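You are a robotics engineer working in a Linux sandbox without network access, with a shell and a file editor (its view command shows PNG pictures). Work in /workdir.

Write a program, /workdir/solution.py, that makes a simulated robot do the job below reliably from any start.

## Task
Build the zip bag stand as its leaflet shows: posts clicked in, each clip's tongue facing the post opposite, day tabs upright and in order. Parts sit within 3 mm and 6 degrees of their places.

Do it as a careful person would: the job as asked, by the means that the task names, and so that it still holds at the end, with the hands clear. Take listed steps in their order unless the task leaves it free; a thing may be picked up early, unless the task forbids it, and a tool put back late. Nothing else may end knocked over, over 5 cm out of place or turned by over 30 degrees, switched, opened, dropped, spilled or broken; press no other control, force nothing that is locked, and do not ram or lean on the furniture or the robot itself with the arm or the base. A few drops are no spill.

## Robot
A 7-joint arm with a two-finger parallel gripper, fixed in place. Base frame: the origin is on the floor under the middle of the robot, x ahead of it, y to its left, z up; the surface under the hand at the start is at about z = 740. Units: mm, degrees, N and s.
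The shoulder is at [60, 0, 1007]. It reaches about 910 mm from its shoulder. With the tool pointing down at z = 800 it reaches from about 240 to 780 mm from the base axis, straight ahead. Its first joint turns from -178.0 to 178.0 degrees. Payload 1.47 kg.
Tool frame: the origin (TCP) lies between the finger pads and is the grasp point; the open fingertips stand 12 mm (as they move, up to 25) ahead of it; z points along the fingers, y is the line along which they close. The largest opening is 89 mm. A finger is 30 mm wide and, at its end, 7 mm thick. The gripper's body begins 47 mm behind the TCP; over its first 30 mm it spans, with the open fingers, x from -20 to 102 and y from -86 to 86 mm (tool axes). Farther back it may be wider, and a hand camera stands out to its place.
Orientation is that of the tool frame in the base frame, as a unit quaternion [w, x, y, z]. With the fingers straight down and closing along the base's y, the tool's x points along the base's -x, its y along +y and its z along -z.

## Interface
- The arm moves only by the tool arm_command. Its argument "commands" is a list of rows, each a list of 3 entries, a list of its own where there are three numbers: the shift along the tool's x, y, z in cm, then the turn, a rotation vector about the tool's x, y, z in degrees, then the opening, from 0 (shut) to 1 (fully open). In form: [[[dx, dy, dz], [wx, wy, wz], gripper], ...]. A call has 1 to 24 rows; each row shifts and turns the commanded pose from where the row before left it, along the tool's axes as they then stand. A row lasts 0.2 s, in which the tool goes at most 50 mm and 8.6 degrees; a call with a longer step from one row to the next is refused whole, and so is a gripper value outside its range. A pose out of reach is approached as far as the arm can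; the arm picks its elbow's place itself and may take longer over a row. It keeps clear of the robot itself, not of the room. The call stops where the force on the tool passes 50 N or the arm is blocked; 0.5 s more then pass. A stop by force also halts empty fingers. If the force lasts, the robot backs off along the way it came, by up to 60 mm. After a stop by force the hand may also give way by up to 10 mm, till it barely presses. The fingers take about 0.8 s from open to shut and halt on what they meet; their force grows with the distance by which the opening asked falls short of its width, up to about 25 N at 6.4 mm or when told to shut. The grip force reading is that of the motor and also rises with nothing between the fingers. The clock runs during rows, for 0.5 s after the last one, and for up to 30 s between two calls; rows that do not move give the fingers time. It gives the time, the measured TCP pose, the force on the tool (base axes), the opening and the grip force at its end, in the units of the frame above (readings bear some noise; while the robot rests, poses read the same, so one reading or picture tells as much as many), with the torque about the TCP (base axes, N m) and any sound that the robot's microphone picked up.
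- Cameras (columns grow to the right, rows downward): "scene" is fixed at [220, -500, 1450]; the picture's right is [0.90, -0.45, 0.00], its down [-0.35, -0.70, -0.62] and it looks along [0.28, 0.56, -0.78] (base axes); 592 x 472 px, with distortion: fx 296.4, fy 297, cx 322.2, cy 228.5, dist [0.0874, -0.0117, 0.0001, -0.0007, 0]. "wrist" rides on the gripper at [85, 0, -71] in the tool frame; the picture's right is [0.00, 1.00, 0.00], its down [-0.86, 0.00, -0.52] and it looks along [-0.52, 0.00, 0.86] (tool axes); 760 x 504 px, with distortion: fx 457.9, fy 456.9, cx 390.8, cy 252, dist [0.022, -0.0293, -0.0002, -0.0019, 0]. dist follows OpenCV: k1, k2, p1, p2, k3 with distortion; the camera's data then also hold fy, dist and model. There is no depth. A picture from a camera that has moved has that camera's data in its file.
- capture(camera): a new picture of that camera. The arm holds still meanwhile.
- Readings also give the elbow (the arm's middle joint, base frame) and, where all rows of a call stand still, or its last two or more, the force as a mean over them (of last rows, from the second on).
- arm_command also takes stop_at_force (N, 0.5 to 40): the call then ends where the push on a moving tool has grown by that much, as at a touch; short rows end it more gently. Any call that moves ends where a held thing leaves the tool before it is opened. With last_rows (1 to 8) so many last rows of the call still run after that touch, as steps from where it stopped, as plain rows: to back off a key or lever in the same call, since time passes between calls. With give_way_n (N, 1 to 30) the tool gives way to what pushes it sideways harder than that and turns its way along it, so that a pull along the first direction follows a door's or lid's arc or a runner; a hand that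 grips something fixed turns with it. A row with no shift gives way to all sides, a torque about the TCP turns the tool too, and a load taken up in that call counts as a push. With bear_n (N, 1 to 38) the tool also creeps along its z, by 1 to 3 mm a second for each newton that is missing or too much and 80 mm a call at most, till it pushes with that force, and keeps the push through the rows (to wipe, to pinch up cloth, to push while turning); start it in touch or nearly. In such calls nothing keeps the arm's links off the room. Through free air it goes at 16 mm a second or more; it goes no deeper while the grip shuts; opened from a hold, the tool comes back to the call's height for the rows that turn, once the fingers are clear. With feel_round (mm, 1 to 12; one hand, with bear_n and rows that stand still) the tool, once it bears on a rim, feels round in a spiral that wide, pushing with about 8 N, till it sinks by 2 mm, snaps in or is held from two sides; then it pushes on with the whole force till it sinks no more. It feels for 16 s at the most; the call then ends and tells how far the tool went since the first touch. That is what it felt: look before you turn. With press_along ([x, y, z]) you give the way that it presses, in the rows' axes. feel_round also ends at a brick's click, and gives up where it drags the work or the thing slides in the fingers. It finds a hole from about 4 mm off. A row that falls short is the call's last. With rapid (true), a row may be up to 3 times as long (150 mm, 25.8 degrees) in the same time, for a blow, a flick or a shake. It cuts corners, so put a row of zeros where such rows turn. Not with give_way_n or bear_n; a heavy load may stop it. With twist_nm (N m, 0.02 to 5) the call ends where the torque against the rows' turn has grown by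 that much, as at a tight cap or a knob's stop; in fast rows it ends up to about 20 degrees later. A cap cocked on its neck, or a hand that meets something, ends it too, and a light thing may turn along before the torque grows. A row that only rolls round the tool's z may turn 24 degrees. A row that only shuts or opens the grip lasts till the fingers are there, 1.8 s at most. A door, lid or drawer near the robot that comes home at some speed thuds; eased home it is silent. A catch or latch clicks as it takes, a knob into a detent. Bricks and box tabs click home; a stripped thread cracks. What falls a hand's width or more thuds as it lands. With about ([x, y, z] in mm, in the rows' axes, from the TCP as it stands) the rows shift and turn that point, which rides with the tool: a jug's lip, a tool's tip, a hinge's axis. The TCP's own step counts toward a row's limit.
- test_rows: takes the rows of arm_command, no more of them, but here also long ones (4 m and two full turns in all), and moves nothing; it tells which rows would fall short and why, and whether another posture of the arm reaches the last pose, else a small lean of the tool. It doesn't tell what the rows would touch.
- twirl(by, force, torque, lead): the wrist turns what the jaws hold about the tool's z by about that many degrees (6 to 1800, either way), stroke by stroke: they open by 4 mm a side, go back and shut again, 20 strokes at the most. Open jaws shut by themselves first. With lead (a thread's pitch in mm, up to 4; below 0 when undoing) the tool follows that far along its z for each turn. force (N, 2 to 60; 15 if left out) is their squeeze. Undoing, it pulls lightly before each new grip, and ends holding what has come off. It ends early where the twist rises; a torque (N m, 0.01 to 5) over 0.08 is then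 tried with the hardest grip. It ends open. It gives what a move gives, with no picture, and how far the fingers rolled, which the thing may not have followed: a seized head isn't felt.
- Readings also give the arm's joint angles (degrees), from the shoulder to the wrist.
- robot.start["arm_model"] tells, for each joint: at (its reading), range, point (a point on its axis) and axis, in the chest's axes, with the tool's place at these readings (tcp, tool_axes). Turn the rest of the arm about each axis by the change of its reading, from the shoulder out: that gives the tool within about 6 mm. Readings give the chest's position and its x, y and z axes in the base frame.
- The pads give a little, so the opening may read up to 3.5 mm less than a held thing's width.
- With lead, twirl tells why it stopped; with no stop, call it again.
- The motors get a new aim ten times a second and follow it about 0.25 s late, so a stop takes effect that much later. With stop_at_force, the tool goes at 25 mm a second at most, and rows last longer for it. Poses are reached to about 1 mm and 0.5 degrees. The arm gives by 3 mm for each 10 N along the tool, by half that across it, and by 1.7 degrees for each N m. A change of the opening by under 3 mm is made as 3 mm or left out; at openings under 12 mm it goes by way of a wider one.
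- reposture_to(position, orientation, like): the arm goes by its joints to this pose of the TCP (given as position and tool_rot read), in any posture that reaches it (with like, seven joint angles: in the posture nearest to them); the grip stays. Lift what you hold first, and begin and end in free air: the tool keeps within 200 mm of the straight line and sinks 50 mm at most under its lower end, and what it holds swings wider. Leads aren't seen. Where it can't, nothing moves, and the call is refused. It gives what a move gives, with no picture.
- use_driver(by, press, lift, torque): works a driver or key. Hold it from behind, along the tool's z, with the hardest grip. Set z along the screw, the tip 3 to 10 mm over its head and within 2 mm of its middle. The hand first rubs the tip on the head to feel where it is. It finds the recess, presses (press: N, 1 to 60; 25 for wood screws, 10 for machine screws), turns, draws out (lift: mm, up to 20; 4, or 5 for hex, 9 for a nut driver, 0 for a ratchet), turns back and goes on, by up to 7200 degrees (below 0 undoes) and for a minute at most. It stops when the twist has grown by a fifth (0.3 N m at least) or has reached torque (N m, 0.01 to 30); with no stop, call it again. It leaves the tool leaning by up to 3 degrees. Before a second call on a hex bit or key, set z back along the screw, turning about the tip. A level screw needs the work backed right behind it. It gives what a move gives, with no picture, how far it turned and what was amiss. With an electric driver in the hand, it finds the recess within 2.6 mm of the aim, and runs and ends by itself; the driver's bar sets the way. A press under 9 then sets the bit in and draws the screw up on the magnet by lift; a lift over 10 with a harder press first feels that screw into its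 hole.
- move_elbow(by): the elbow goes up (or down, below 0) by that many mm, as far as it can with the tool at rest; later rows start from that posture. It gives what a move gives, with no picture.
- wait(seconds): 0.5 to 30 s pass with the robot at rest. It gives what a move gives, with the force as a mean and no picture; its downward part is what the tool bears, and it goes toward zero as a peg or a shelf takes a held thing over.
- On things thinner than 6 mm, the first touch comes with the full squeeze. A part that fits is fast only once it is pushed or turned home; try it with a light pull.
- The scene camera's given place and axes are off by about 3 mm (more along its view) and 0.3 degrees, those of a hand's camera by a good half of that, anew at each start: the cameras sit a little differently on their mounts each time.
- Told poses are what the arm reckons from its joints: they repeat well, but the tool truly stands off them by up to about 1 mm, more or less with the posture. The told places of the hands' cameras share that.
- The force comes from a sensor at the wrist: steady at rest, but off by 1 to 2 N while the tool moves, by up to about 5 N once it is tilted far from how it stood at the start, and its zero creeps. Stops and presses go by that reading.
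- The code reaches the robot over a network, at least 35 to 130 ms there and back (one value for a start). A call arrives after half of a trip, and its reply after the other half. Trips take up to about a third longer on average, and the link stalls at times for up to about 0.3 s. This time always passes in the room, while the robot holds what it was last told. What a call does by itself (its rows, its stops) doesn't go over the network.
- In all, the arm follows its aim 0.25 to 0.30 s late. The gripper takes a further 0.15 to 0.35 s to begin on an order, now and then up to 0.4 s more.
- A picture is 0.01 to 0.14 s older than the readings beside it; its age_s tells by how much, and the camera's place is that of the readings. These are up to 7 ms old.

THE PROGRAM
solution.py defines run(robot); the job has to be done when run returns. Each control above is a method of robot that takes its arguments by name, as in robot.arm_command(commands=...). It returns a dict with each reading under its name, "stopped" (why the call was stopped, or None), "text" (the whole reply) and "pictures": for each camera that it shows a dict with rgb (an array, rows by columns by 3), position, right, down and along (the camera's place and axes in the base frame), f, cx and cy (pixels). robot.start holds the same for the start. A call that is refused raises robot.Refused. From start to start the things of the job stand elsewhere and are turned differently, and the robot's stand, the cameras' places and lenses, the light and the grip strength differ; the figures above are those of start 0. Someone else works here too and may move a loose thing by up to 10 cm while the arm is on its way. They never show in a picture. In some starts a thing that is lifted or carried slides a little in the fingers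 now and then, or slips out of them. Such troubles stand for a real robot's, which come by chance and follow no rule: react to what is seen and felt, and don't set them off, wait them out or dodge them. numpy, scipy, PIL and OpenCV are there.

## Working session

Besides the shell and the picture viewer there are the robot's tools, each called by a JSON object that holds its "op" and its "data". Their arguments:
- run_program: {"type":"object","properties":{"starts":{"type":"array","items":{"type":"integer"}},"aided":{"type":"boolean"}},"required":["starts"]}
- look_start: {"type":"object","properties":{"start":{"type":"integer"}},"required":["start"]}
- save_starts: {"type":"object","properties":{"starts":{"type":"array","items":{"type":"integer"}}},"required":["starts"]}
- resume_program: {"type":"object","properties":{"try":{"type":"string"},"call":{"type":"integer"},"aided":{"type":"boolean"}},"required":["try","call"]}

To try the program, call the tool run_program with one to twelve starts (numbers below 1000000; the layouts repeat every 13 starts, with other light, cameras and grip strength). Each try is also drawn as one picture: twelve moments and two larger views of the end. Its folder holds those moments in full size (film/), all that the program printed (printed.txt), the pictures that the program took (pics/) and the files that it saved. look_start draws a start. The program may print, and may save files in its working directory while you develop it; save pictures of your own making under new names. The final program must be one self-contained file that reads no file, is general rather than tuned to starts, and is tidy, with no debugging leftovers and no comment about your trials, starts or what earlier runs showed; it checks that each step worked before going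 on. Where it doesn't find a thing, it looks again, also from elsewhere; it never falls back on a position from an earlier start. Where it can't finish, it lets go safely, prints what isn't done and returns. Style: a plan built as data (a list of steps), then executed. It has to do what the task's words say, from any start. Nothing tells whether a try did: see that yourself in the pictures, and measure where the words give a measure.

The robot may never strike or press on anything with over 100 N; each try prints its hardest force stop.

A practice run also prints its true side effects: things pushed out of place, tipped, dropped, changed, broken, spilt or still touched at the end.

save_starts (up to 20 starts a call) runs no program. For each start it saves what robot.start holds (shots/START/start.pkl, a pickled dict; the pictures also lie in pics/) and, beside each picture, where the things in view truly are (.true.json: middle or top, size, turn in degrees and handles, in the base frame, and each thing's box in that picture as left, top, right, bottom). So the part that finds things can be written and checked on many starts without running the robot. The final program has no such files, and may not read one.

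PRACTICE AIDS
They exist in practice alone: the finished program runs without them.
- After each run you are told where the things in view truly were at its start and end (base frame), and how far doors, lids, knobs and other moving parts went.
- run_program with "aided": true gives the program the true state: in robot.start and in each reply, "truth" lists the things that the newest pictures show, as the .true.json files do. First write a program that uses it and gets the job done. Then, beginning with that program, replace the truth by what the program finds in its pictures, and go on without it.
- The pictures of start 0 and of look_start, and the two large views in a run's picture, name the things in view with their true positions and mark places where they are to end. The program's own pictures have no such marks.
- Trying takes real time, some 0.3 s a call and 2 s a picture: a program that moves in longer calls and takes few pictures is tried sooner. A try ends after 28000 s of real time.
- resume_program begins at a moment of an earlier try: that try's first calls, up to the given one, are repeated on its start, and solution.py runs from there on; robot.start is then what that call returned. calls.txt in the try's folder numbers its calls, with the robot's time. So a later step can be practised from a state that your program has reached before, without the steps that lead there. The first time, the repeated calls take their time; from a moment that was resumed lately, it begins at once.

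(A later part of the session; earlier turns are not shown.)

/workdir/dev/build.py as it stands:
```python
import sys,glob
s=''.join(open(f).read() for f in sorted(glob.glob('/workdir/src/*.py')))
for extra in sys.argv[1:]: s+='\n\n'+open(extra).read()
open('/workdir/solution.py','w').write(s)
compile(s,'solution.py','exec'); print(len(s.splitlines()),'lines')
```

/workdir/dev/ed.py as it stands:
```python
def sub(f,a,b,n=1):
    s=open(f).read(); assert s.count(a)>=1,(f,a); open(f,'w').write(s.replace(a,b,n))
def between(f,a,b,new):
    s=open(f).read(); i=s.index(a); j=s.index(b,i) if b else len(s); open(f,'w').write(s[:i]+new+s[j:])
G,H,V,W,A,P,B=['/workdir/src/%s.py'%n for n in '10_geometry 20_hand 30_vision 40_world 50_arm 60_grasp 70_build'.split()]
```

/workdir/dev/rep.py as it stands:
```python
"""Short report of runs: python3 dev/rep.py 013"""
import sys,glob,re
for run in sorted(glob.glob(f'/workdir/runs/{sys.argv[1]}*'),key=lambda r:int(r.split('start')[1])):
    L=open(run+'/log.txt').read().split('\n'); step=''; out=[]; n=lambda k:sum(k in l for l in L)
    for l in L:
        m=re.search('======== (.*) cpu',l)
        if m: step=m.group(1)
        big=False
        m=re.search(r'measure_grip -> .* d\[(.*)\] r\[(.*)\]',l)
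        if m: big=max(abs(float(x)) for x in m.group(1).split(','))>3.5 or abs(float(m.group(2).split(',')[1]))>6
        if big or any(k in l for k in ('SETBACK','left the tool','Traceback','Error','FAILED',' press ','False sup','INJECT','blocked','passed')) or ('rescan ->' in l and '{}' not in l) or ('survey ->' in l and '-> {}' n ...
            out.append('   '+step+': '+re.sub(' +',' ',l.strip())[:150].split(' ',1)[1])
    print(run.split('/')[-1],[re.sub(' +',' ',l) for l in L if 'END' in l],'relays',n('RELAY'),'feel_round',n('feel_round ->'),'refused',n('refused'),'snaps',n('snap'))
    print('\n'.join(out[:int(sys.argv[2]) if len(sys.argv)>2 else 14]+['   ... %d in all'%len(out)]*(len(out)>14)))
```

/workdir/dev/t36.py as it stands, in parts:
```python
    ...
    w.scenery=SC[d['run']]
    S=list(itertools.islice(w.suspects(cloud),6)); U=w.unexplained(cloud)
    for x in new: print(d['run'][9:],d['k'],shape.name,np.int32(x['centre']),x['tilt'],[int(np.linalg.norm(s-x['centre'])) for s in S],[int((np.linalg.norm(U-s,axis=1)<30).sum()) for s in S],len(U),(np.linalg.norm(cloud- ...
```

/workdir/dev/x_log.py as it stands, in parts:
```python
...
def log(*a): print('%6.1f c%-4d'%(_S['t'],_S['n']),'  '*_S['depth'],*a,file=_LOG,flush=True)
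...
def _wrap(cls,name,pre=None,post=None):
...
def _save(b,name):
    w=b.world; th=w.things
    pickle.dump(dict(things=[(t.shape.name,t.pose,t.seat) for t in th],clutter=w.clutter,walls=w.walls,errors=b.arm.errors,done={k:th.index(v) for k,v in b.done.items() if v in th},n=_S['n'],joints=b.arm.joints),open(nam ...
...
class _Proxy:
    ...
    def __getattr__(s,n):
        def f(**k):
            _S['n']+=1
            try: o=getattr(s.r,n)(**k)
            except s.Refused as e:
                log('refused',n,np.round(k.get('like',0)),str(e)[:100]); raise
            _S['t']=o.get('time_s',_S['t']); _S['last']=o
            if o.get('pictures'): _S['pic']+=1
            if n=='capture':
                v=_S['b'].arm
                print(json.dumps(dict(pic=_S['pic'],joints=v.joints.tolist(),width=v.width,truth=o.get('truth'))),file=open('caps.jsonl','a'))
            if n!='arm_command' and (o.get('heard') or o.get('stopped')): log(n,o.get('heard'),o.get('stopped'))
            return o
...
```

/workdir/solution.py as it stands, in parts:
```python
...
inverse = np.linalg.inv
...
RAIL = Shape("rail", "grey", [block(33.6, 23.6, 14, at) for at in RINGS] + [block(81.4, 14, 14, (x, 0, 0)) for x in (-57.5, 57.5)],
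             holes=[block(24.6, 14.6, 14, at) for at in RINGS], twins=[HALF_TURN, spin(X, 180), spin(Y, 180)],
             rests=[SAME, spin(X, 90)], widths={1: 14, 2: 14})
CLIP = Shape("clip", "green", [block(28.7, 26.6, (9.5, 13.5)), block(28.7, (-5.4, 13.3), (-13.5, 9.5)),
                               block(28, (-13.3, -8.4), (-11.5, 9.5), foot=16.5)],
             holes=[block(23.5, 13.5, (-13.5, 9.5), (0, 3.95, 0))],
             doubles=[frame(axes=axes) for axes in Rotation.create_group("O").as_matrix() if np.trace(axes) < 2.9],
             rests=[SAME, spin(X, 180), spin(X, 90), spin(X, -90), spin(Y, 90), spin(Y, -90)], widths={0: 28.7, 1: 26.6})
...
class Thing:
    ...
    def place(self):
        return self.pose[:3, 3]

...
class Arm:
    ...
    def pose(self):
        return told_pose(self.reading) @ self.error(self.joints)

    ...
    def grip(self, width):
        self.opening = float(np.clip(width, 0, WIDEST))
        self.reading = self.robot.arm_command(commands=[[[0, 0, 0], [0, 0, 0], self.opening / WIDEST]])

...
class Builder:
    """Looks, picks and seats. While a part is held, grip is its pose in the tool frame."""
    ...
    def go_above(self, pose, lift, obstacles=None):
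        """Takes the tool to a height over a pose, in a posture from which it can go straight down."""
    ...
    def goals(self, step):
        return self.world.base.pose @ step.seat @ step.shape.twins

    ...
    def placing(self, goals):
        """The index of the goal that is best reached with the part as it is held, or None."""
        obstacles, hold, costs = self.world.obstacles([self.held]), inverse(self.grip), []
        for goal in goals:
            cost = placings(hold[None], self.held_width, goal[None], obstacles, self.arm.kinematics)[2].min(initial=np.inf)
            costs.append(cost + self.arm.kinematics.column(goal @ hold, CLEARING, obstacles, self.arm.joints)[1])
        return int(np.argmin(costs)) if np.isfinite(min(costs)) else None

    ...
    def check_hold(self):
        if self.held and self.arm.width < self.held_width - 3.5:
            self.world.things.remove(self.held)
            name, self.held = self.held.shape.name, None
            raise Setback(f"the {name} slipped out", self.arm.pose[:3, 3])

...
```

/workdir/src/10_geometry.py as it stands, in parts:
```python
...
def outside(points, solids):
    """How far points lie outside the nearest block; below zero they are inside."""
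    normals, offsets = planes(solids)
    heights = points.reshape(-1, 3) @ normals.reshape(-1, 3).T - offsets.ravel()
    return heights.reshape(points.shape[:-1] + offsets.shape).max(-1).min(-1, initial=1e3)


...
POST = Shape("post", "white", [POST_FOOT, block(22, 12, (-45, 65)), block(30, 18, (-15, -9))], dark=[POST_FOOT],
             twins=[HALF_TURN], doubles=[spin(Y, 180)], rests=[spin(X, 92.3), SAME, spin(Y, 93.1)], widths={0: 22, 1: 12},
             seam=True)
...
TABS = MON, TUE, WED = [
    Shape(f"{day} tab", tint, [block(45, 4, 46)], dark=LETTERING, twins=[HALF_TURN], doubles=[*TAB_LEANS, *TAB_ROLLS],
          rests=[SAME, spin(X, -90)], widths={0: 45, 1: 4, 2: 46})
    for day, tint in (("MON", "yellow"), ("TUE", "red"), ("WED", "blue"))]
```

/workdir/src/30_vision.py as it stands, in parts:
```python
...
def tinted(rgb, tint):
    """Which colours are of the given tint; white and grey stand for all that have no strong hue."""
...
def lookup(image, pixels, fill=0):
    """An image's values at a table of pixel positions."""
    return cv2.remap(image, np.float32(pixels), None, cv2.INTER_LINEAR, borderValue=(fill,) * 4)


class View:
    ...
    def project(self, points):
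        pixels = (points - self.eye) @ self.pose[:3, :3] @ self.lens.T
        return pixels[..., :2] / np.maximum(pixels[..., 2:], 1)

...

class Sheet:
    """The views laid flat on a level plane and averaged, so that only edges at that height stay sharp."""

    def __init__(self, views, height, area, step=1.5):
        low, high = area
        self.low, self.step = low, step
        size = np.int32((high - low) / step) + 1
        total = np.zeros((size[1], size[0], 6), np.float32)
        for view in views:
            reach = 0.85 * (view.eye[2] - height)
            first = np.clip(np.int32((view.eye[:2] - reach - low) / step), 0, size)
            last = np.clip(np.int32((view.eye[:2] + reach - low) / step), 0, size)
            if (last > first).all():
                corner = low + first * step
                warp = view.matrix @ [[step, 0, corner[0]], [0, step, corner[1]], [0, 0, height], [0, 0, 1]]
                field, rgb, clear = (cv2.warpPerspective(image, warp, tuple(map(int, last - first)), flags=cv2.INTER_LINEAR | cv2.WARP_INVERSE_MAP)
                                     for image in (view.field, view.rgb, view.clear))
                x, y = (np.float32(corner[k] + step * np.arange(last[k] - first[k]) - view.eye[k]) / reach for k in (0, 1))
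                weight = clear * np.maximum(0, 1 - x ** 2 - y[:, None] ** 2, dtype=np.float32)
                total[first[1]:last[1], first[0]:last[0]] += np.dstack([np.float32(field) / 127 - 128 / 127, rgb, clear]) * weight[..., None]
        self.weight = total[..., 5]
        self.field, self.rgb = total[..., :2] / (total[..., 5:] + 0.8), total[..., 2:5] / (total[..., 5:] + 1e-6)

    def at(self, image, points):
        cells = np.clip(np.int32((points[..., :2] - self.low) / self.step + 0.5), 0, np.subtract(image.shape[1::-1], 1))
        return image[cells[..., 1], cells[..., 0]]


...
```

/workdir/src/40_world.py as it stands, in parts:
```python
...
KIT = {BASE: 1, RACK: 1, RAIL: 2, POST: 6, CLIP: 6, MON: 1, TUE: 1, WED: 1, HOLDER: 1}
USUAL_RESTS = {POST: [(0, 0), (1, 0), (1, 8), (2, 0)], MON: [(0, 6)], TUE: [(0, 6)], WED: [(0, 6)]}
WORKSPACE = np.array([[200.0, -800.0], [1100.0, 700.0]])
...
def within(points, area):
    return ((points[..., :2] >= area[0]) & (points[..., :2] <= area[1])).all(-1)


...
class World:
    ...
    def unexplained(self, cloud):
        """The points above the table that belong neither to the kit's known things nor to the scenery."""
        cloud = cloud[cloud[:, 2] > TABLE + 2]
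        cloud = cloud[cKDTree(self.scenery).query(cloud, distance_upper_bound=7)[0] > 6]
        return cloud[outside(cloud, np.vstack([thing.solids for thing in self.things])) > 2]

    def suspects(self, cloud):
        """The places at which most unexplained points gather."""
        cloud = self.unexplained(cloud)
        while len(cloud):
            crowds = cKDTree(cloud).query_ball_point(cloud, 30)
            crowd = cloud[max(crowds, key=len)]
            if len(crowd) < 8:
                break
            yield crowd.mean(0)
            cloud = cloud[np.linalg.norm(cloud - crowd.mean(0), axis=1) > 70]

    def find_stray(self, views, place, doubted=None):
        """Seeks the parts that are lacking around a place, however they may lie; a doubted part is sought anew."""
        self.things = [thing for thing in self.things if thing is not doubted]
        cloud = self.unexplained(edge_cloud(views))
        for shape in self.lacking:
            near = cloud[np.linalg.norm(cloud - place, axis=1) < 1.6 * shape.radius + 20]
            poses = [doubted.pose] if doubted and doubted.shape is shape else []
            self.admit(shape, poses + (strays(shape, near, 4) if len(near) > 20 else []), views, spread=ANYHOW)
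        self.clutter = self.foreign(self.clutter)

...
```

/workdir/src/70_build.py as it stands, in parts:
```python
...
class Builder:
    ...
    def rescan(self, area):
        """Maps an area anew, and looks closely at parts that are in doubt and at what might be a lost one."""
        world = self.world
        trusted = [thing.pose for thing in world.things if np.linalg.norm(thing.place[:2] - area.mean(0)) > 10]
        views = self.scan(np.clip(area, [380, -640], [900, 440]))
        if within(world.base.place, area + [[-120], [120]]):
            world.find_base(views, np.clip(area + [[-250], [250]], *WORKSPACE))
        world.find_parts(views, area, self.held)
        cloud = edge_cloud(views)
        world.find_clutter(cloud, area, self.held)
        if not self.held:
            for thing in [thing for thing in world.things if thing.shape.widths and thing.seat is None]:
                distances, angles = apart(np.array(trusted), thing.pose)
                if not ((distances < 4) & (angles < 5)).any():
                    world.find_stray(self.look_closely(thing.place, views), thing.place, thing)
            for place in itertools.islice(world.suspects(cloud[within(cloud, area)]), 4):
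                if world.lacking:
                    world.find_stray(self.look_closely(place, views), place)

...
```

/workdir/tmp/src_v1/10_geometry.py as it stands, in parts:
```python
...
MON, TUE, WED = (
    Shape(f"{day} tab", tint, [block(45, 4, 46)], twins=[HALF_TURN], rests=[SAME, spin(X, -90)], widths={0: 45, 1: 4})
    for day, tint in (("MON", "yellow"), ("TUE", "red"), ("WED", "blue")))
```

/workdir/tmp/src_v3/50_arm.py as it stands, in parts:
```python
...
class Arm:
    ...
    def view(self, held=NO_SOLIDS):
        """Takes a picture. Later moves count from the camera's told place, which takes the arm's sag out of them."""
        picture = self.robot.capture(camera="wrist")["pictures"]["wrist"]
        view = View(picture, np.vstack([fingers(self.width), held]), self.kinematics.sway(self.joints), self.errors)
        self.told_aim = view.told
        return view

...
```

View /workdir/tmp/a.png

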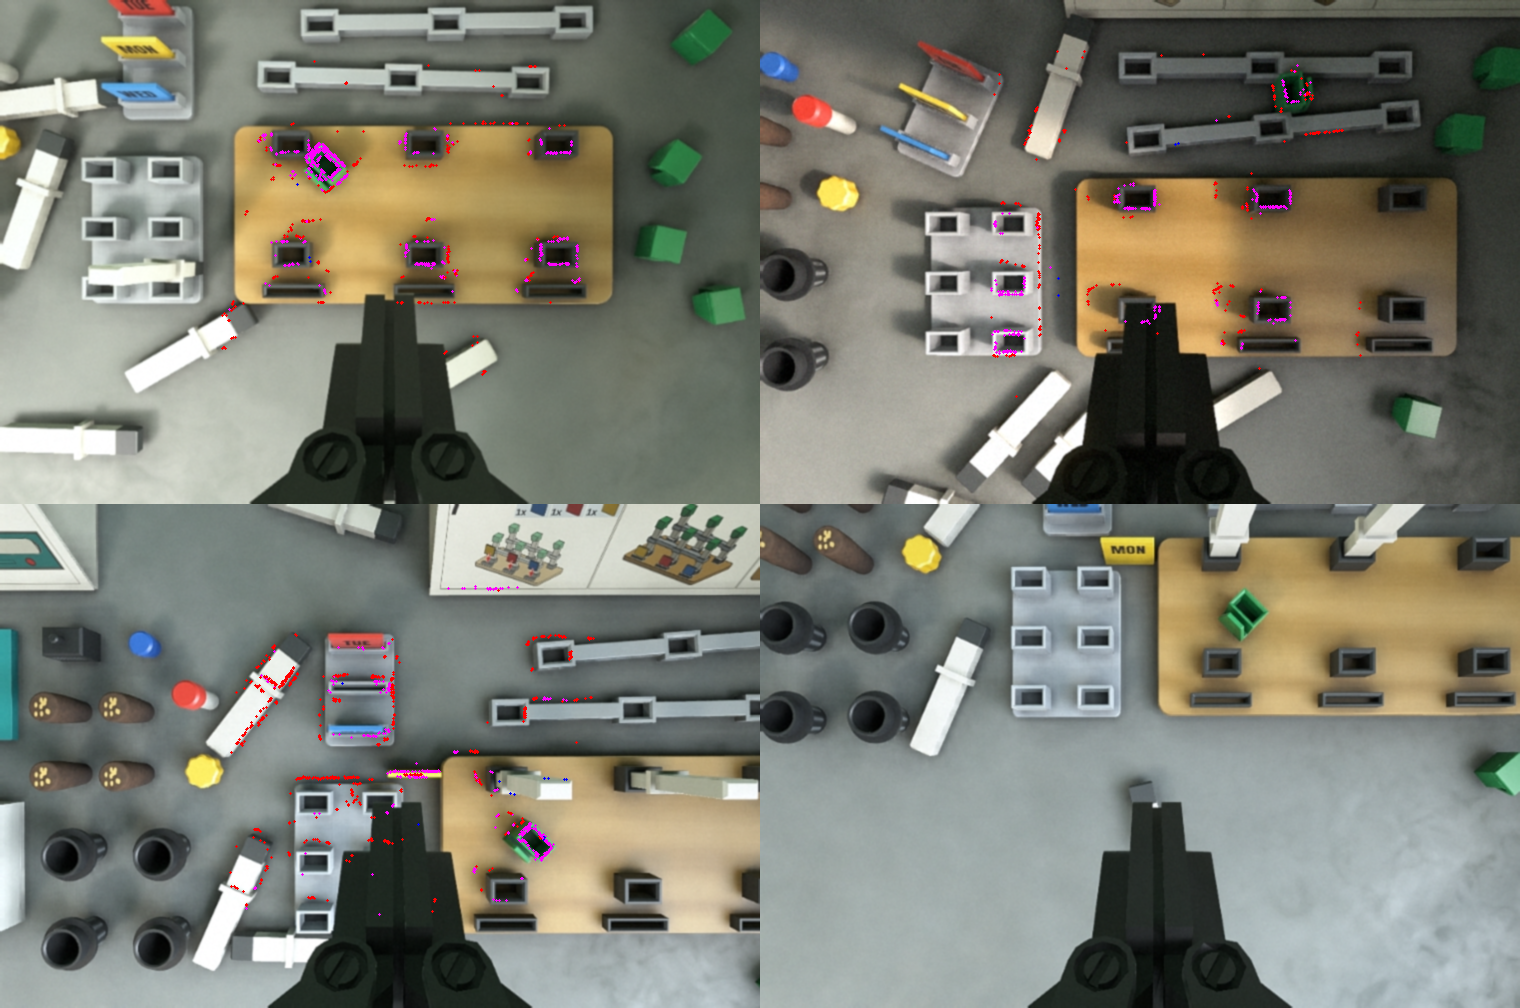

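```bash
cd /workdir/dev; python3 - <<'E'
from ed import *
between(W,"    def suspects(","    def find_stray(",'''    def suspects(self, cloud, views):
        """The places at which most unexplained points gather that stand out well and have the tint of a lacking part."""
        cloud = self.unexplained(cloud)
        cloud = cloud[outside(cloud - 4 * Z, np.vstack([thing.solids for thing in self.things])) > 2]
        if len(cloud):
            cloud = cloud[sum(tint_share(cloud, shape.tint, views) for shape in self.lacking) * np.ones(len(cloud)) > 0.6]
        while len(cloud):
            crowd = cloud[max(cKDTree(cloud).query_ball_point(cloud, 30), key=len)]
            if len(crowd) < 8:
                break
            yield crowd.mean(0)
            cloud = cloud[np.linalg.norm(cloud - crowd.mean(0), axis=1) > 70]

''')
sub(V,"class Sheet:",'''def tint_share(points, tint, views):
    """For each point, the share of the views framing it that show the tint close by."""
    shown = np.array([lookup(view.clear, view.project(points)[None])[0] for view in views])
    coloured = [lookup(cv2.dilate(np.uint8(tinted(view.rgb, tint)), np.ones((5, 5))), view.project(points)[None])[0] for view in views]
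    return (shown * coloured).sum(0) / np.maximum(1, shown.sum(0))


class Sheet:''')
sub(B,"np.clip(area, [380, -640], [900, 440]))","np.clip(area, [[380, -640], [690, -330]], [[590, 130], [900, 440]]))")
sub(B,"world.suspects(cloud[within(cloud, area)])","world.suspects(cloud[within(cloud, area)], views)")
sub(W,"USUAL_RESTS = {POST: [(0, 0), (1, 0), (1, 8), (2, 0)], MON: [(0, 6)], TUE: [(0, 6)], WED: [(0, 6)]}","USUAL_RESTS = {POST: [(0, 0), (1, 0), (1, 8), (2, 0)], **{tab: [(0, 6), (1, 0), (1, 18)] for tab in TABS}}")
E
sed -i 's/    b=runworld(d\[.run.\],.d%d.%d\[.k.\]); w=b.world; shape/    b,V=load(d); w=b.world; shape/; s/w.suspects(cloud)/w.suspects(cloud,V)/' t36.py
python3 t36.py 017_start0 017_start5 > ../tmp/o1.txt & python3 t36.py 017_start6 017_start11 > ../tmp/o2.txt; wait; cat ../tmp/o1.txt ../tmp/o2.txt
```

```text
0 0 clip [632 -63 771] 180 [11] [327] 921 346
0 1 MON tab [728  90 769] 5 [177, 17] [121, 36] 469 74
0 2 post [610  -4 773] 107 [61, 35, 141, 145, 127] [266, 88, 15, 14, 13] 572 532
0 3 clip [ 617 -162  771] 0 [101, 13] [483, 233] 1473 220
0 3 clip [631 -63 771] 180 [13, 101] [483, 233] 1473 417
0 4 rail [ 746 -149  752] 90 [153, 8, 96, 104, 134, 76] [395, 210, 219, 196, 158, 59] 2020 3018
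0 5 TUE tab [540 -83 766] 74 [91, 136, 10, 115, 133, 197] [421, 193, 214, 132, 34, 26] 1546 313
0 6 clip [ 616 -171  771] 0 [112, 19, 123, 208, 188, 128] [484, 322, 255, 175, 120, 110] 2411 182
0 6 clip [ 602 -143  771] 180 [87, 20, 93, 180, 180, 142] [484, 322, 255, 175, 120, 110] 2411 229
0 6 clip [631 -63 771] 180 [16, 97, 97, 102, 119, 146] [484, 322, 255, 175, 120, 110] 2411 346
0 7 post [599  -1 766] 96 [45, 149, 76, 104, 189, 150] [471, 363, 281, 180, 139, 126] 3002 1347
0 7 post [617  50 774] 85 [10, 200, 118, 156, 216, 153] [471, 363, 281, 180, 139, 126] 3002 1486
0 9 clip [ 616 -171  771] 0 [117, 198, 185, 106, 147, 13] [198, 114, 62, 71, 61, 28] 858 25
0 9 clip [ 721 -155  753] 180 [13, 209, 119, 123, 83, 106] [198, 114, 62, 71, 61, 28] 858 118
0 9 clip [ 602 -143  771] 180 [130, 171, 177, 85, 173, 32] [198, 114, 62, 71, 61, 28] 858 12
0 9 clip [634 -67 771] 180 [130, 95, 115, 13, 202, 101] [198, 114, 62, 71, 61, 28] 858 63
0 11 post [599  -1 766] 96 [36, 100, 157, 81, 188] [576, 593, 535, 430, 231] 3902 2001
0 11 post [ 445 -132  749] 92 [236, 105, 168, 201, 19] [576, 593, 535, 430, 231] 3902 349
5 0 clip [ 750 -275  753] 180 [9] [62] 626 74
5 1 MON tab [ 650 -178  760] 90 [9] [95] 308 133
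5 3 clip [ 470 -327  753] 180 [10, 235, 96, 132, 199, 189] [342, 424, 166, 110, 26, 38] 1742 324
5 4 rail [ 718 -255  747] 0 [101, 10, 109, 141, 99, 161] [274, 271, 219, 75, 52, 17] 2046 3893
5 5 TUE tab [ 612 -154  781] 0 [51, 154, 201, 94, 57, 116] [346, 71, 24, 53, 54, 21] 1152 142
5 6 clip [ 586 -524  753] 0 [13, 281, 163, 178] [128, 158, 131, 113] 819 123
5 7 post [676 -36 751] 93 [15, 64, 141, 234, 216] [337, 188, 322, 19, 36] 1914 1346
5 8 WED tab [660 -89 760] 90 [13, 86, 102] [244, 258, 128] 1640 375
5 9 clip [ 611 -238  772] 90 [13, 146, 88, 79, 117, 128] [201, 242, 278, 13, 16, 43] 1770 194
5 10 rail [ 728 -245  747] 180 [198, 109, 102, 10, 98, 120] [364, 252, 256, 216, 272, 68] 2920 3461
5 11 post [677 -36 751] 93 [44, 215, 135, 55, 145, 57] [525, 185, 212, 125, 189, 20] 2441 1386
5 11 post [685 -59 764] 106 [22, 195, 113, 65, 133, 81] [525, 185, 212, 125, 189, 20] 2441 1269
5 12 clip [ 723 -246  767] 83 [163, 6, 112, 84, 129, 190] [422, 161, 85, 210, 76, 22] 1829 139
5 12 clip [ 611 -238  772] 90 [154, 116, 13, 84, 181, 129] [422, 161, 85, 210, 76, 22] 1829 85
6 0 clip [598 -53 771] 180 [11, 265] [411, 32] 1263 471
6 1 MON tab [658  46 763] 0 [117, 14] [160, 75] 984 150
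6 2 post [387  23 749] 92 [] [] 0 0
6 4 rail [ 751 -154  747] 0 [114, 105, 7, 189, 89, 144] [280, 280, 271, 346, 29, 27] 2036 3257
6 5 TUE tab [ 608 -103  781] 90 [48] [307] 986 85
6 6 clip [615 -31 771] 90 [12] [299] 1064 290
6 7 post [399  22 749] 92 [] [] 0 0
6 8 WED tab [ 580 -201  760] 90 [162, 10, 137] [190, 525, 25] 1882 719
6 9 clip [ 472 -285  753] 0 [13, 143, 200] [185, 491, 22] 1004 169
6 11 post [ 615 -223  823] 0 [64, 62, 90, 159, 125, 176] [137, 284, 60, 26, 67, 22] 1132 219
11 0 clip [ 421 -154  753] 180 [16] [40] 290 42
11 3 clip [ 627 -136  771] 180 [12] [335] 937 332
11 4 rail [ 706 -119  747] 0 [112, 101, 8, 88, 78, 114] [277, 235, 190, 133, 53, 19] 1401 2706
11 5 TUE tab [723 117 769] 0 [24] [58] 675 207
11 6 clip [ 627 -136  771] 180 [12] [112] 627 127
11 8 WED tab [ 570 -101  781] 5 [143, 63, 26, 124] [278, 187, 51, 34] 901 131
11 12 clip [592  -9 771] 90 [93, 14] [120, 120] 944 123
11 12 clip [ 613 -138  772] 90 [47, 123] [120, 120] 944 163
```

```bash
cd /workdir; cat >> dev/x_log.py <<'E'

def _near(shape,place):
    T=[x for x in (_S.get('truth') or []) if shape.name.split()[-1] in x['name']]
    x=min(T,key=lambda x:np.linalg.norm(place-x['centre']),default=None)
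    return 'truth %s t%s y%s'%(x['centre'],x['tilt'],x['yaw']) if x else ''
def _fs(w,r,st,views,place,doubted=None):
    new=[t for t in w.things if t not in st]
    return 'pic %d at %s %d views %s | '%(_S['pic'],place.round(),len(views),'doubted '+doubted.shape.name if doubted else 'suspect')+'; '.join('%s %s t%.0f y%.0f %s'%(t.shape.name,t.place.round(1),np.degrees(np.arccos(np.clip(t.pose[2,2],-1,1))),np.degrees(np.arctan2(t.pose[1,0],t.pose[0,0])),_near(t.shape,t.place)) for t in new)+' lacking %s'%[s.name for s in w.lacking]
def _fs0(w,*a):
    _save(_S['b'],'w_s%d.pkl'%_S['pic']); return list(w.things)
_wrap(World,'find_stray',_fs0,_fs)
E
python3 - <<'E'
import sys; sys.path.insert(0,'dev')
from ed import sub
sub('dev/x_log.py',"                v=_S['b'].arm\n","                v=_S['b'].arm; _S['truth']=((o.get('truth') or [])+_S['truth'])[:40]\n")
sub('dev/rep.py',"'INJECT',","'INJECT','find_stray ->',")
E
cat > dev/x_inject.py <<'E'
import os
_start=int(os.path.basename(os.getcwd()).split('start')[1]); _rng=np.random.default_rng(_start); _hit=set()
_seat=Builder.seat
def _seat2(b,step):
    if step.what not in _hit:
        _hit.add(step.what)
        if _rng.random()<{POST:.25,RAIL:.4,CLIP:.35}.get(step.shape,.7):
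            arm=b.arm; put=b.goals(step)[b.placing(b.goals(step)) or 0]@inverse(b.grip)
            s=_rng.uniform(0,1); here=arm.aim; T=(put if _rng.random()<.5 else here).copy(); T[:3,3]=here[:3,3]*(1-s)+s*(put[:3,3]+100*Z)
            try: b.go_above(T,0)
            except NoWay: pass
            log('INJECT drop',step.shape.name,arm.pose[:3,3].round()); arm.grip(b.held_width+12); arm.grip(0); b.check_hold()
    return _seat(b,step)
if 26<=_start<65: Builder.seat=_seat2
E
python3 dev/build.py dev/x_log.py dev/x_inject.py; python3 -c "import ast;ast.parse(open('solution.py').read())"
```

```text
1894 lines
```

{"op": "run_program", "data": {"starts": [15,16,23,25,26,31,32], "aided": true}}

```text
start 15: the program ran to its end; ended at 1027 s after 539 calls; force stops 0; side effects: none; picture: runs/020_start15/film.png
truly, at the start (base frame, mm): grey rail middle [720.0, -252.0, 747.0], turned -85.0 degrees; grey rail middle [775.0, -250.0, 747.0], turned -90.0 degrees; green bag clip middle [517.0, -569.0, 753.0], turned 101.0 degrees; green bag clip middle [517.0, -510.0, 753.0], turned 69.0 degrees; green bag clip middle [609.0, -581.0, 753.0], turned -68.0 degrees; green bag clip middle [589.0, -503.0, 753.0], turned -90.0 degrees; green bag clip middle [465.0, -449.0, 753.0], turned 99.0 degrees; green bag clip middle [378.0, -547.0, 753.0], turned 83.0 degrees; yellow day tab middle [735.0, -5.0, 769.0], turned -90.0 degrees; red day tab middle [773.0, -5.0, 769.0], turned -90.0 degrees; blue day tab middle [697.0, -5.0, 769.0], turned -90.0 degrees; white post middle [636.0, 89.0, 749.0], turned 49.0 degrees; white post middle [376.0, -20.0, 749.0], turned -130.0 degrees; white post middle [842.0, 32.0, 749.0], turned -17.0 degrees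; white post middle [376.0, -230.0, 749.0], turned -129.0 degrees; white post middle [713.0, 65.0, 749.0], turned -126.0 degrees
truly, at the end (base frame, mm): grey rail middle [652.0, -251.0, 821.0], turned -91.0 degrees; grey rail middle [556.0, -249.0, 821.0], turned -91.0 degrees; green bag clip middle [559.0, -250.0, 880.0], turned 90.0 degrees; green bag clip middle [647.0, -251.0, 880.0], turned -91.0 degrees; green bag clip middle [557.0, -365.0, 880.0], turned 89.0 degrees; green bag clip middle [645.0, -366.0, 880.0], turned -91.0 degrees; green bag clip middle [648.0, -136.0, 880.0], turned -91.0 degrees; green bag clip middle [560.0, -135.0, 880.0], turned 90.0 degrees; yellow day tab middle [523.0, -135.0, 781.0], turned -91.0 degrees; red day tab middle [522.0, -249.0, 781.0], turned -91.0 degrees; blue day tab middle [521.0, -364.0, 781.0], turned -92.0 degrees; white post middle [556.0, -135.0, 823.0], turned 89.0 degrees; white post middle [651.0, -251.0, 823.0], turned 89.0 degrees; white post middle [554.0, -365.0, 823.0], turned 89.0 degrees; white post middle [650.0, -366.0, 823.0], turned 89.0 degrees; white post middle [555.0, -250.0, 823.0], turned 89.0 degrees
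The stand is built.

start 16: the program ran to its end; ended at 1012 s after 599 calls; force stops 0; side effects: none; picture: runs/020_start16/film.png
truly, at the start (base frame, mm): grey rail middle [719.0, -257.0, 747.0], turned -87.0 degrees; grey rail middle [787.0, -281.0, 747.0], turned -92.0 degrees; green bag clip middle [534.0, -490.0, 753.0], turned -80.0 degrees; green bag clip middle [327.0, -423.0, 753.0], turned 160.0 degrees; green bag clip middle [403.0, -216.0, 753.0], turned 99.0 degrees; green bag clip middle [661.0, -479.0, 753.0], turned 34.0 degrees; green bag clip middle [438.0, -161.0, 753.0], turned 130.0 degrees; green bag clip middle [481.0, -560.0, 753.0], turned -18.0 degrees; yellow day tab middle [735.0, -5.0, 769.0], turned -90.0 degrees; red day tab middle [773.0, -5.0, 769.0], turned -90.0 degrees; blue day tab middle [697.0, -5.0, 769.0], turned -90.0 degrees; white post middle [651.0, -62.0, 805.0], turned -101.0 degrees; white post middle [776.0, 89.0, 749.0], turned 81.0 degrees; white post middle [347.0, -18.0, 749.0], turned -121.0 degrees; white post middle [530.0, 95.0, 750.0], turned 57.0 degrees; white post middle [753.0, -78.0, 749.0], turned -104.0 degrees
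truly, at the end (base frame, mm): grey rail middle [652.0, -250.0, 821.0], turned -90.0 degrees; grey rail middle [746.0, -294.0, 747.0], turned -74.0 degrees; green bag clip middle [534.0, -490.0, 753.0], turned -80.0 degrees; green bag clip middle [327.0, -423.0, 753.0], turned 160.0 degrees; green bag clip middle [403.0, -216.0, 753.0], turned 99.0 degrees; green bag clip middle [661.0, -479.0, 753.0], turned 34.0 degrees; green bag clip middle [438.0, -161.0, 753.0], turned 130.0 degrees; yellow day tab middle [735.0, -5.0, 769.0], turned -90.0 degrees; red day tab middle [773.0, -5.0, 769.0], turned -90.0 degrees; blue day tab middle [697.0, -5.0, 769.0], turned -90.0 degrees; white post middle [653.0, -135.0, 823.0], turned 90.0 degrees; white post middle [557.0, -250.0, 823.0], turned 90.0 degrees; white post middle [557.0, -135.0, 823.0], turned 90.0 degrees; white post middle [653.0, -250.0, 823.0], turned 90.0 degrees; white post middle [653.0, -365.0, 823.0], turned 90.0 degrees; white post middle [557.0, -365.0, 823.0], turned 90.0 degrees
Not done: front rail, back left clip, back middle clip, back

start 23: the program ran to its end; ended at 1537 s after 822 calls; force stops 0; side effects: none; picture: runs/020_start23/film.png
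truly, at the start (base frame, mm): grey rail middle [707.0, -150.0, 747.0], turned -90.0 degrees; grey rail middle [756.0, -158.0, 747.0], turned -89.0 degrees; green bag clip middle [477.0, -172.0, 753.0], turned 179.0 degrees; green bag clip middle [731.0, -474.0, 753.0], turned -133.0 degrees; green bag clip middle [638.0, -404.0, 753.0], turned -48.0 degrees; green bag clip middle [579.0, -479.0, 753.0], turned 166.0 degrees; green bag clip middle [480.0, -472.0, 753.0], turned 32.0 degrees; green bag clip middle [429.0, -268.0, 753.0], turned 49.0 degrees; yellow day tab middle [718.0, 98.0, 769.0], turned -85.0 degrees; red day tab middle [756.0, 102.0, 769.0], turned -85.0 degrees; blue day tab middle [680.0, 95.0, 769.0], turned -85.0 degrees; white post middle [553.0, 201.0, 751.0], turned -180.0 degrees; white post middle [422.0, 15.0, 749.0], turned -79.0 degrees; white post middle [836.0, 101.0, 749.0], turned 140.0 degrees; white post middle [496.0, 142.0, 753.0], turned -13.0 degrees; white post middle [816.0, 208.0, 749.0], turned 79.0 degrees
truly, at the end (base frame, mm): grey rail middle [653.0, -149.0, 821.0], turned -90.0 degrees; grey rail middle [557.0, -149.0, 821.0], turned -90.0 degrees; green bag clip middle [649.0, -35.0, 880.0], turned -90.0 degrees; green bag clip middle [560.0, -265.0, 880.0], turned 90.0 degrees; green bag clip middle [648.0, -265.0, 880.0], turned -90.0 degrees; green bag clip middle [561.0, -150.0, 880.0], turned 90.0 degrees; green bag clip middle [561.0, -34.0, 880.0], turned 90.0 degrees; green bag clip middle [648.0, -151.0, 880.0], turned -90.0 degrees; yellow day tab middle [525.0, -35.0, 781.0], turned -90.0 degrees; red day tab middle [524.0, -150.0, 781.0], turned -91.0 degrees; blue day tab middle [524.0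, -265.0, 781.0], turned -90.0 degrees; white post middle [556.0, -150.0, 823.0], turned 90.0 degrees; white post middle [652.0, -150.0, 823.0], turned 90.0 degrees; white post middle [557.0, -35.0, 823.0], turned 90.0 degrees; white post middle [556.0, -265.0, 823.0], turned 90.0 degrees; white post middle [652.0, -265.0, 823.0], turned 90.0 degrees
The stand is built.

start 25: the program ran to its end; ended at 1548 s after 838 calls; force stops 0; side effects: none; picture: runs/020_start25/film.png
truly, at the start (base frame, mm): grey rail middle [706.0, -244.0, 747.0], turned 92.0 degrees; grey rail middle [758.0, -52.0, 747.0], turned -90.0 degrees; green bag clip middle [588.0, -324.0, 753.0], turned -178.0 degrees; green bag clip middle [355.0, -191.0, 753.0], turned 48.0 degrees; green bag clip middle [414.0, -44.0, 753.0], turned -166.0 degrees; green bag clip middle [538.0, -422.0, 753.0], turned -62.0 degrees; green bag clip middle [469.0, -130.0, 753.0], turned 11.0 degrees; green bag clip middle [428.0, -233.0, 753.0], turned -59.0 degrees; yellow day tab middle [785.0, 187.0, 769.0], turned -71.0 degrees; red day tab middle [821.0, 199.0, 769.0], turned -71.0 degrees; blue day tab middle [749.0, 174.0, 769.0], turned -71.0 degrees; white post middle [494.0, 303.0, 805.0], turned 159.0 degrees; white post middle [707.0, -17.0, 749.0], turned 175.0 degrees; white post middle [645.0, 291.0, 749.0], turned 22.0 degrees; white post middle [308.0, 74.0, 749.0], turned 43.0 degrees; white post middle [445.0, 62.0, 749.0], turned 150.0 degrees
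truly, at the end (base frame, mm): grey rail middle [557.0, -50.0, 821.0], turned 90.0 degrees; grey rail middle [653.0, -49.0, 821.0], turned -90.0 degrees; green bag clip middle [560.0, -50.0, 880.0], turned 90.0 degrees; green bag clip middle [649.0, -165.0, 880.0], turned -91.0 degrees; green bag clip middle [649.0, 66.0, 880.0], turned -91.0 degrees; green bag clip middle [560.0, -165.0, 880.0], turned 89.0 degrees; green bag clip middle [649.0, -50.0, 880.0], turned -92.0 degrees; green bag clip middle [561.0, 65.0, 880.0], turned 90.0 degrees; yellow day tab middle [524.0, 65.0, 781.0], turned -90.0 degrees; red day tab middle [526.0, -50.0, 781.0], turned -89.0 degrees; blue day tab middle [524.0, -165.0, 781.0], turned -90.0 degrees; white post middle [653.0, 65.0, 823.0], turned -91.0 degrees; white post middle [557.0, -165.0, 823.0], turned -90.0 degrees; white post middle [557.0, 65.0, 823.0], turned 90.0 degrees; white post middle [653.0, -165.0, 823.0], turned 90.0 degrees; white post middle [653.0, -50.0, 823.0], turned 89.0 degrees
solution.py:574: RuntimeWarning: divide by zero encountered in divide
  spots = np.dstack([u / w, v / w])
The stand is built.

start 26: the program ran to its end; ended at 1530 s after 841 calls; force stops 0; side effects: none; picture: runs/020_start26/film.png
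truly, at the start (base frame, mm): grey rail middle [718.0, -132.0, 747.0], turned -91.0 degrees; grey rail middle [769.0, -171.0, 747.0], turned -89.0 degrees; green bag clip middle [567.0, -364.0, 753.0], turned -13.0 degrees; green bag clip middle [754.0, -400.0, 753.0], turned 47.0 degrees; green bag clip middle [596.0, -498.0, 753.0], turned -105.0 degrees; green bag clip middle [640.0, -375.0, 753.0], turned 146.0 degrees; green bag clip middle [512.0, -417.0, 753.0], turned -169.0 degrees; green bag clip middle [420.0, -298.0, 753.0], turned 96.0 degrees; yellow day tab middle [735.0, 95.0, 769.0], turned -90.0 degrees; red day tab middle [773.0, 95.0, 769.0], turned -90.0 degrees; blue day tab middle [697.0, 95.0, 769.0], turned -90.0 degrees; white post middle [699.0, 188.0, 749.0], turned -174.0 degrees; white post middle [471.0, 62.0, 749.0], turned -150.0 degrees; white post middle [545.0, 62.0, 813.0], turned 87.0 degrees; white post middle [387.0, 174.0, 749.0], turned 180.0 degrees; white post middle [438.0, -158.0, 749.0], turned 30.0 degrees
truly, at the end (base frame, mm): grey rail middle [653.0, -151.0, 821.0], turned -90.0 degrees; grey rail middle [608.0, -145.0, 765.0], turned -89.0 degrees; green bag clip middle [567.0, -364.0, 753.0], turned -13.0 degrees; green bag clip middle [754.0, -400.0, 753.0], turned 47.0 degrees; green bag clip middle [596.0, -498.0, 753.0], turned -105.0 degrees; green bag clip middle [640.0, -375.0, 753.0], turned 146.0 degrees; green bag clip middle [512.0, -417.0, 753.0], turned -169.0 degrees; green bag clip middle [420.0, -298.0, 753.0], turned 96.0 degrees; yellow day tab middle [735.0, 95.0, 769.0], turned -90.0 degrees; red day tab middle [773.0, 95.0, 769.0], turned -90.0 degrees; blue day tab middle [697.0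, 95.0, 769.0], turned -90.0 degrees; white post middle [557.0, -265.0, 823.0], turned 90.0 degrees; white post middle [653.0, -35.0, 823.0], turned 90.0 degrees; white post middle [653.0, -150.0, 823.0], turned -90.0 degrees; white post middle [557.0, -35.0, 823.0], turned 90.0 degrees; white post middle [653.0, -265.0, 823.0], turned 90.0 degrees
Not done: front rail, back left clip, back middle clip, back

start 31: the program ran to its end; ended at 2575 s after 1482 calls; force stops 0; side effects: none; picture: runs/020_start31/film.png
truly, at the start (base frame, mm): grey rail middle [721.0, -257.0, 747.0], turned -84.0 degrees; grey rail middle [775.0, -250.0, 747.0], turned -90.0 degrees; green bag clip middle [712.0, -423.0, 753.0], turned 174.0 degrees; green bag clip middle [621.0, -538.0, 753.0], turned 108.0 degrees; green bag clip middle [466.0, -289.0, 753.0], turned -143.0 degrees; green bag clip middle [771.0, -460.0, 753.0], turned -96.0 degrees; green bag clip middle [460.0, -385.0, 753.0], turned 167.0 degrees; green bag clip middle [505.0, -555.0, 753.0], turned -178.0 degrees; yellow day tab middle [735.0, 38.0, 769.0], turned -114.0 degrees; red day tab middle [770.0, 22.0, 769.0], turned -114.0 degrees; blue day tab middle [700.0, 54.0, 769.0], turned -114.0 degrees; white post middle [457.0, -205.0, 749.0], turned 30.0 degrees; white post middle [367.0, 33.0, 749.0], turned -19.0 degrees; white post middle [473.0, -30.0, 749.0], turned 44.0 degrees; white post middle [438.0, -81.0, 749.0], turned 47.0 degrees; white post middle [757.0, -64.0, 749.0], turned -110.0 degrees
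truly, at the end (base frame, mm): grey rail middle [655.0, -252.0, 821.0], turned -91.0 degrees; grey rail middle [558.0, -250.0, 821.0], turned -91.0 degrees; green bag clip middle [560.0, -365.0, 880.0], turned 89.0 degrees; green bag clip middle [563.0, -135.0, 880.0], turned 89.0 degrees; green bag clip middle [651.0, -136.0, 880.0], turned -91.0 degrees; green bag clip middle [562.0, -250.0, 880.0], turned 89.0 degrees; green bag clip middle [649.0, -366.0, 880.0], turned -88.0 degrees; green bag clip middle [650.0, -251.0, 880.0], turned -90.0 degrees; yellow day tab middle [608.0, -60.0, 756.0], turned 44.0 degrees; red day tab middle [770.0, 22.0, 769.0], turned -114.0 degrees; blue day tab middle [700.0, 54.0, 769.0], turned -114.0 degrees; white post middle [653.0, -366.0, 823.0], turned 89.0 degrees; white post middle [558.0, -250.0, 823.0], turned 89.0 degrees; white post middle [655.0, -136.0, 823.0], turned 89.0 degrees; white post middle [559.0, -135.0, 823.0], turned 89.0 degrees; white post middle [654.0, -251.0, 823.0], turned 89.0 degrees
Not done: MON tab, TUE tab, WED tab, the last check

start 32: the program ran to its end; ended at 878 s after 516 calls; force stops 0; side effects: none; picture: runs/020_start32/film.png
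truly, at the start (base frame, mm): grey rail middle [715.0, -157.0, 747.0], turned -89.0 degrees; grey rail middle [775.0, -198.0, 747.0], turned -86.0 degrees; green bag clip middle [373.0, -372.0, 753.0], turned 8.0 degrees; green bag clip middle [601.0, -454.0, 753.0], turned 8.0 degrees; green bag clip middle [458.0, -231.0, 753.0], turned -55.0 degrees; green bag clip middle [391.0, -438.0, 753.0], turned 64.0 degrees; green bag clip middle [561.0, -379.0, 753.0], turned 81.0 degrees; green bag clip middle [459.0, -295.0, 753.0], turned -50.0 degrees; yellow day tab middle [735.0, 95.0, 769.0], turned -90.0 degrees; red day tab middle [773.0, 95.0, 769.0], turned -90.0 degrees; blue day tab middle [697.0, 95.0, 769.0], turned -90.0 degrees; white post middle [899.0, 120.0, 749.0], turned 162.0 degrees; white post middle [729.0, 187.0, 749.0], turned -129.0 degrees; white post middle [497.0, 147.0, 749.0], turned -3.0 degrees; white post middle [539.0, 212.0, 749.0], turned -114.0 degrees; white post middle [392.0, 87.0, 749.0], turned -173.0 degrees
truly, at the end (base frame, mm): grey rail middle [715.0, -157.0, 747.0], turned -89.0 degrees; grey rail middle [775.0, -198.0, 747.0], turned -86.0 degrees; green bag clip middle [373.0, -372.0, 753.0], turned 8.0 degrees; green bag clip middle [601.0, -454.0, 753.0], turned 8.0 degrees; green bag clip middle [458.0, -231.0, 753.0], turned -55.0 degrees; green bag clip middle [391.0, -438.0, 753.0], turned 64.0 degrees; green bag clip middle [561.0, -379.0, 753.0], turned 81.0 degrees; green bag clip middle [459.0, -295.0, 753.0], turned -50.0 degrees; yellow day tab middle [735.0, 95.0, 769.0], turned -90.0 degrees; red day tab middle [773.0, 95.0, 769.0], turned -90.0 degrees; blue day tab middle [697.0, 95.0,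 769.0], turned -90.0 degrees; white post middle [899.0, 120.0, 749.0], turned 162.0 degrees; white post middle [729.0, 187.0, 749.0], turned -129.0 degrees; white post middle [380.0, 2.0, 749.0], turned -180.0 degrees; white post middle [539.0, 212.0, 749.0], turned -114.0 degrees; white post middle [550.0, 112.0, 756.0], turned 180.0 degrees
Not done: back middle post, back right post, front left post
```

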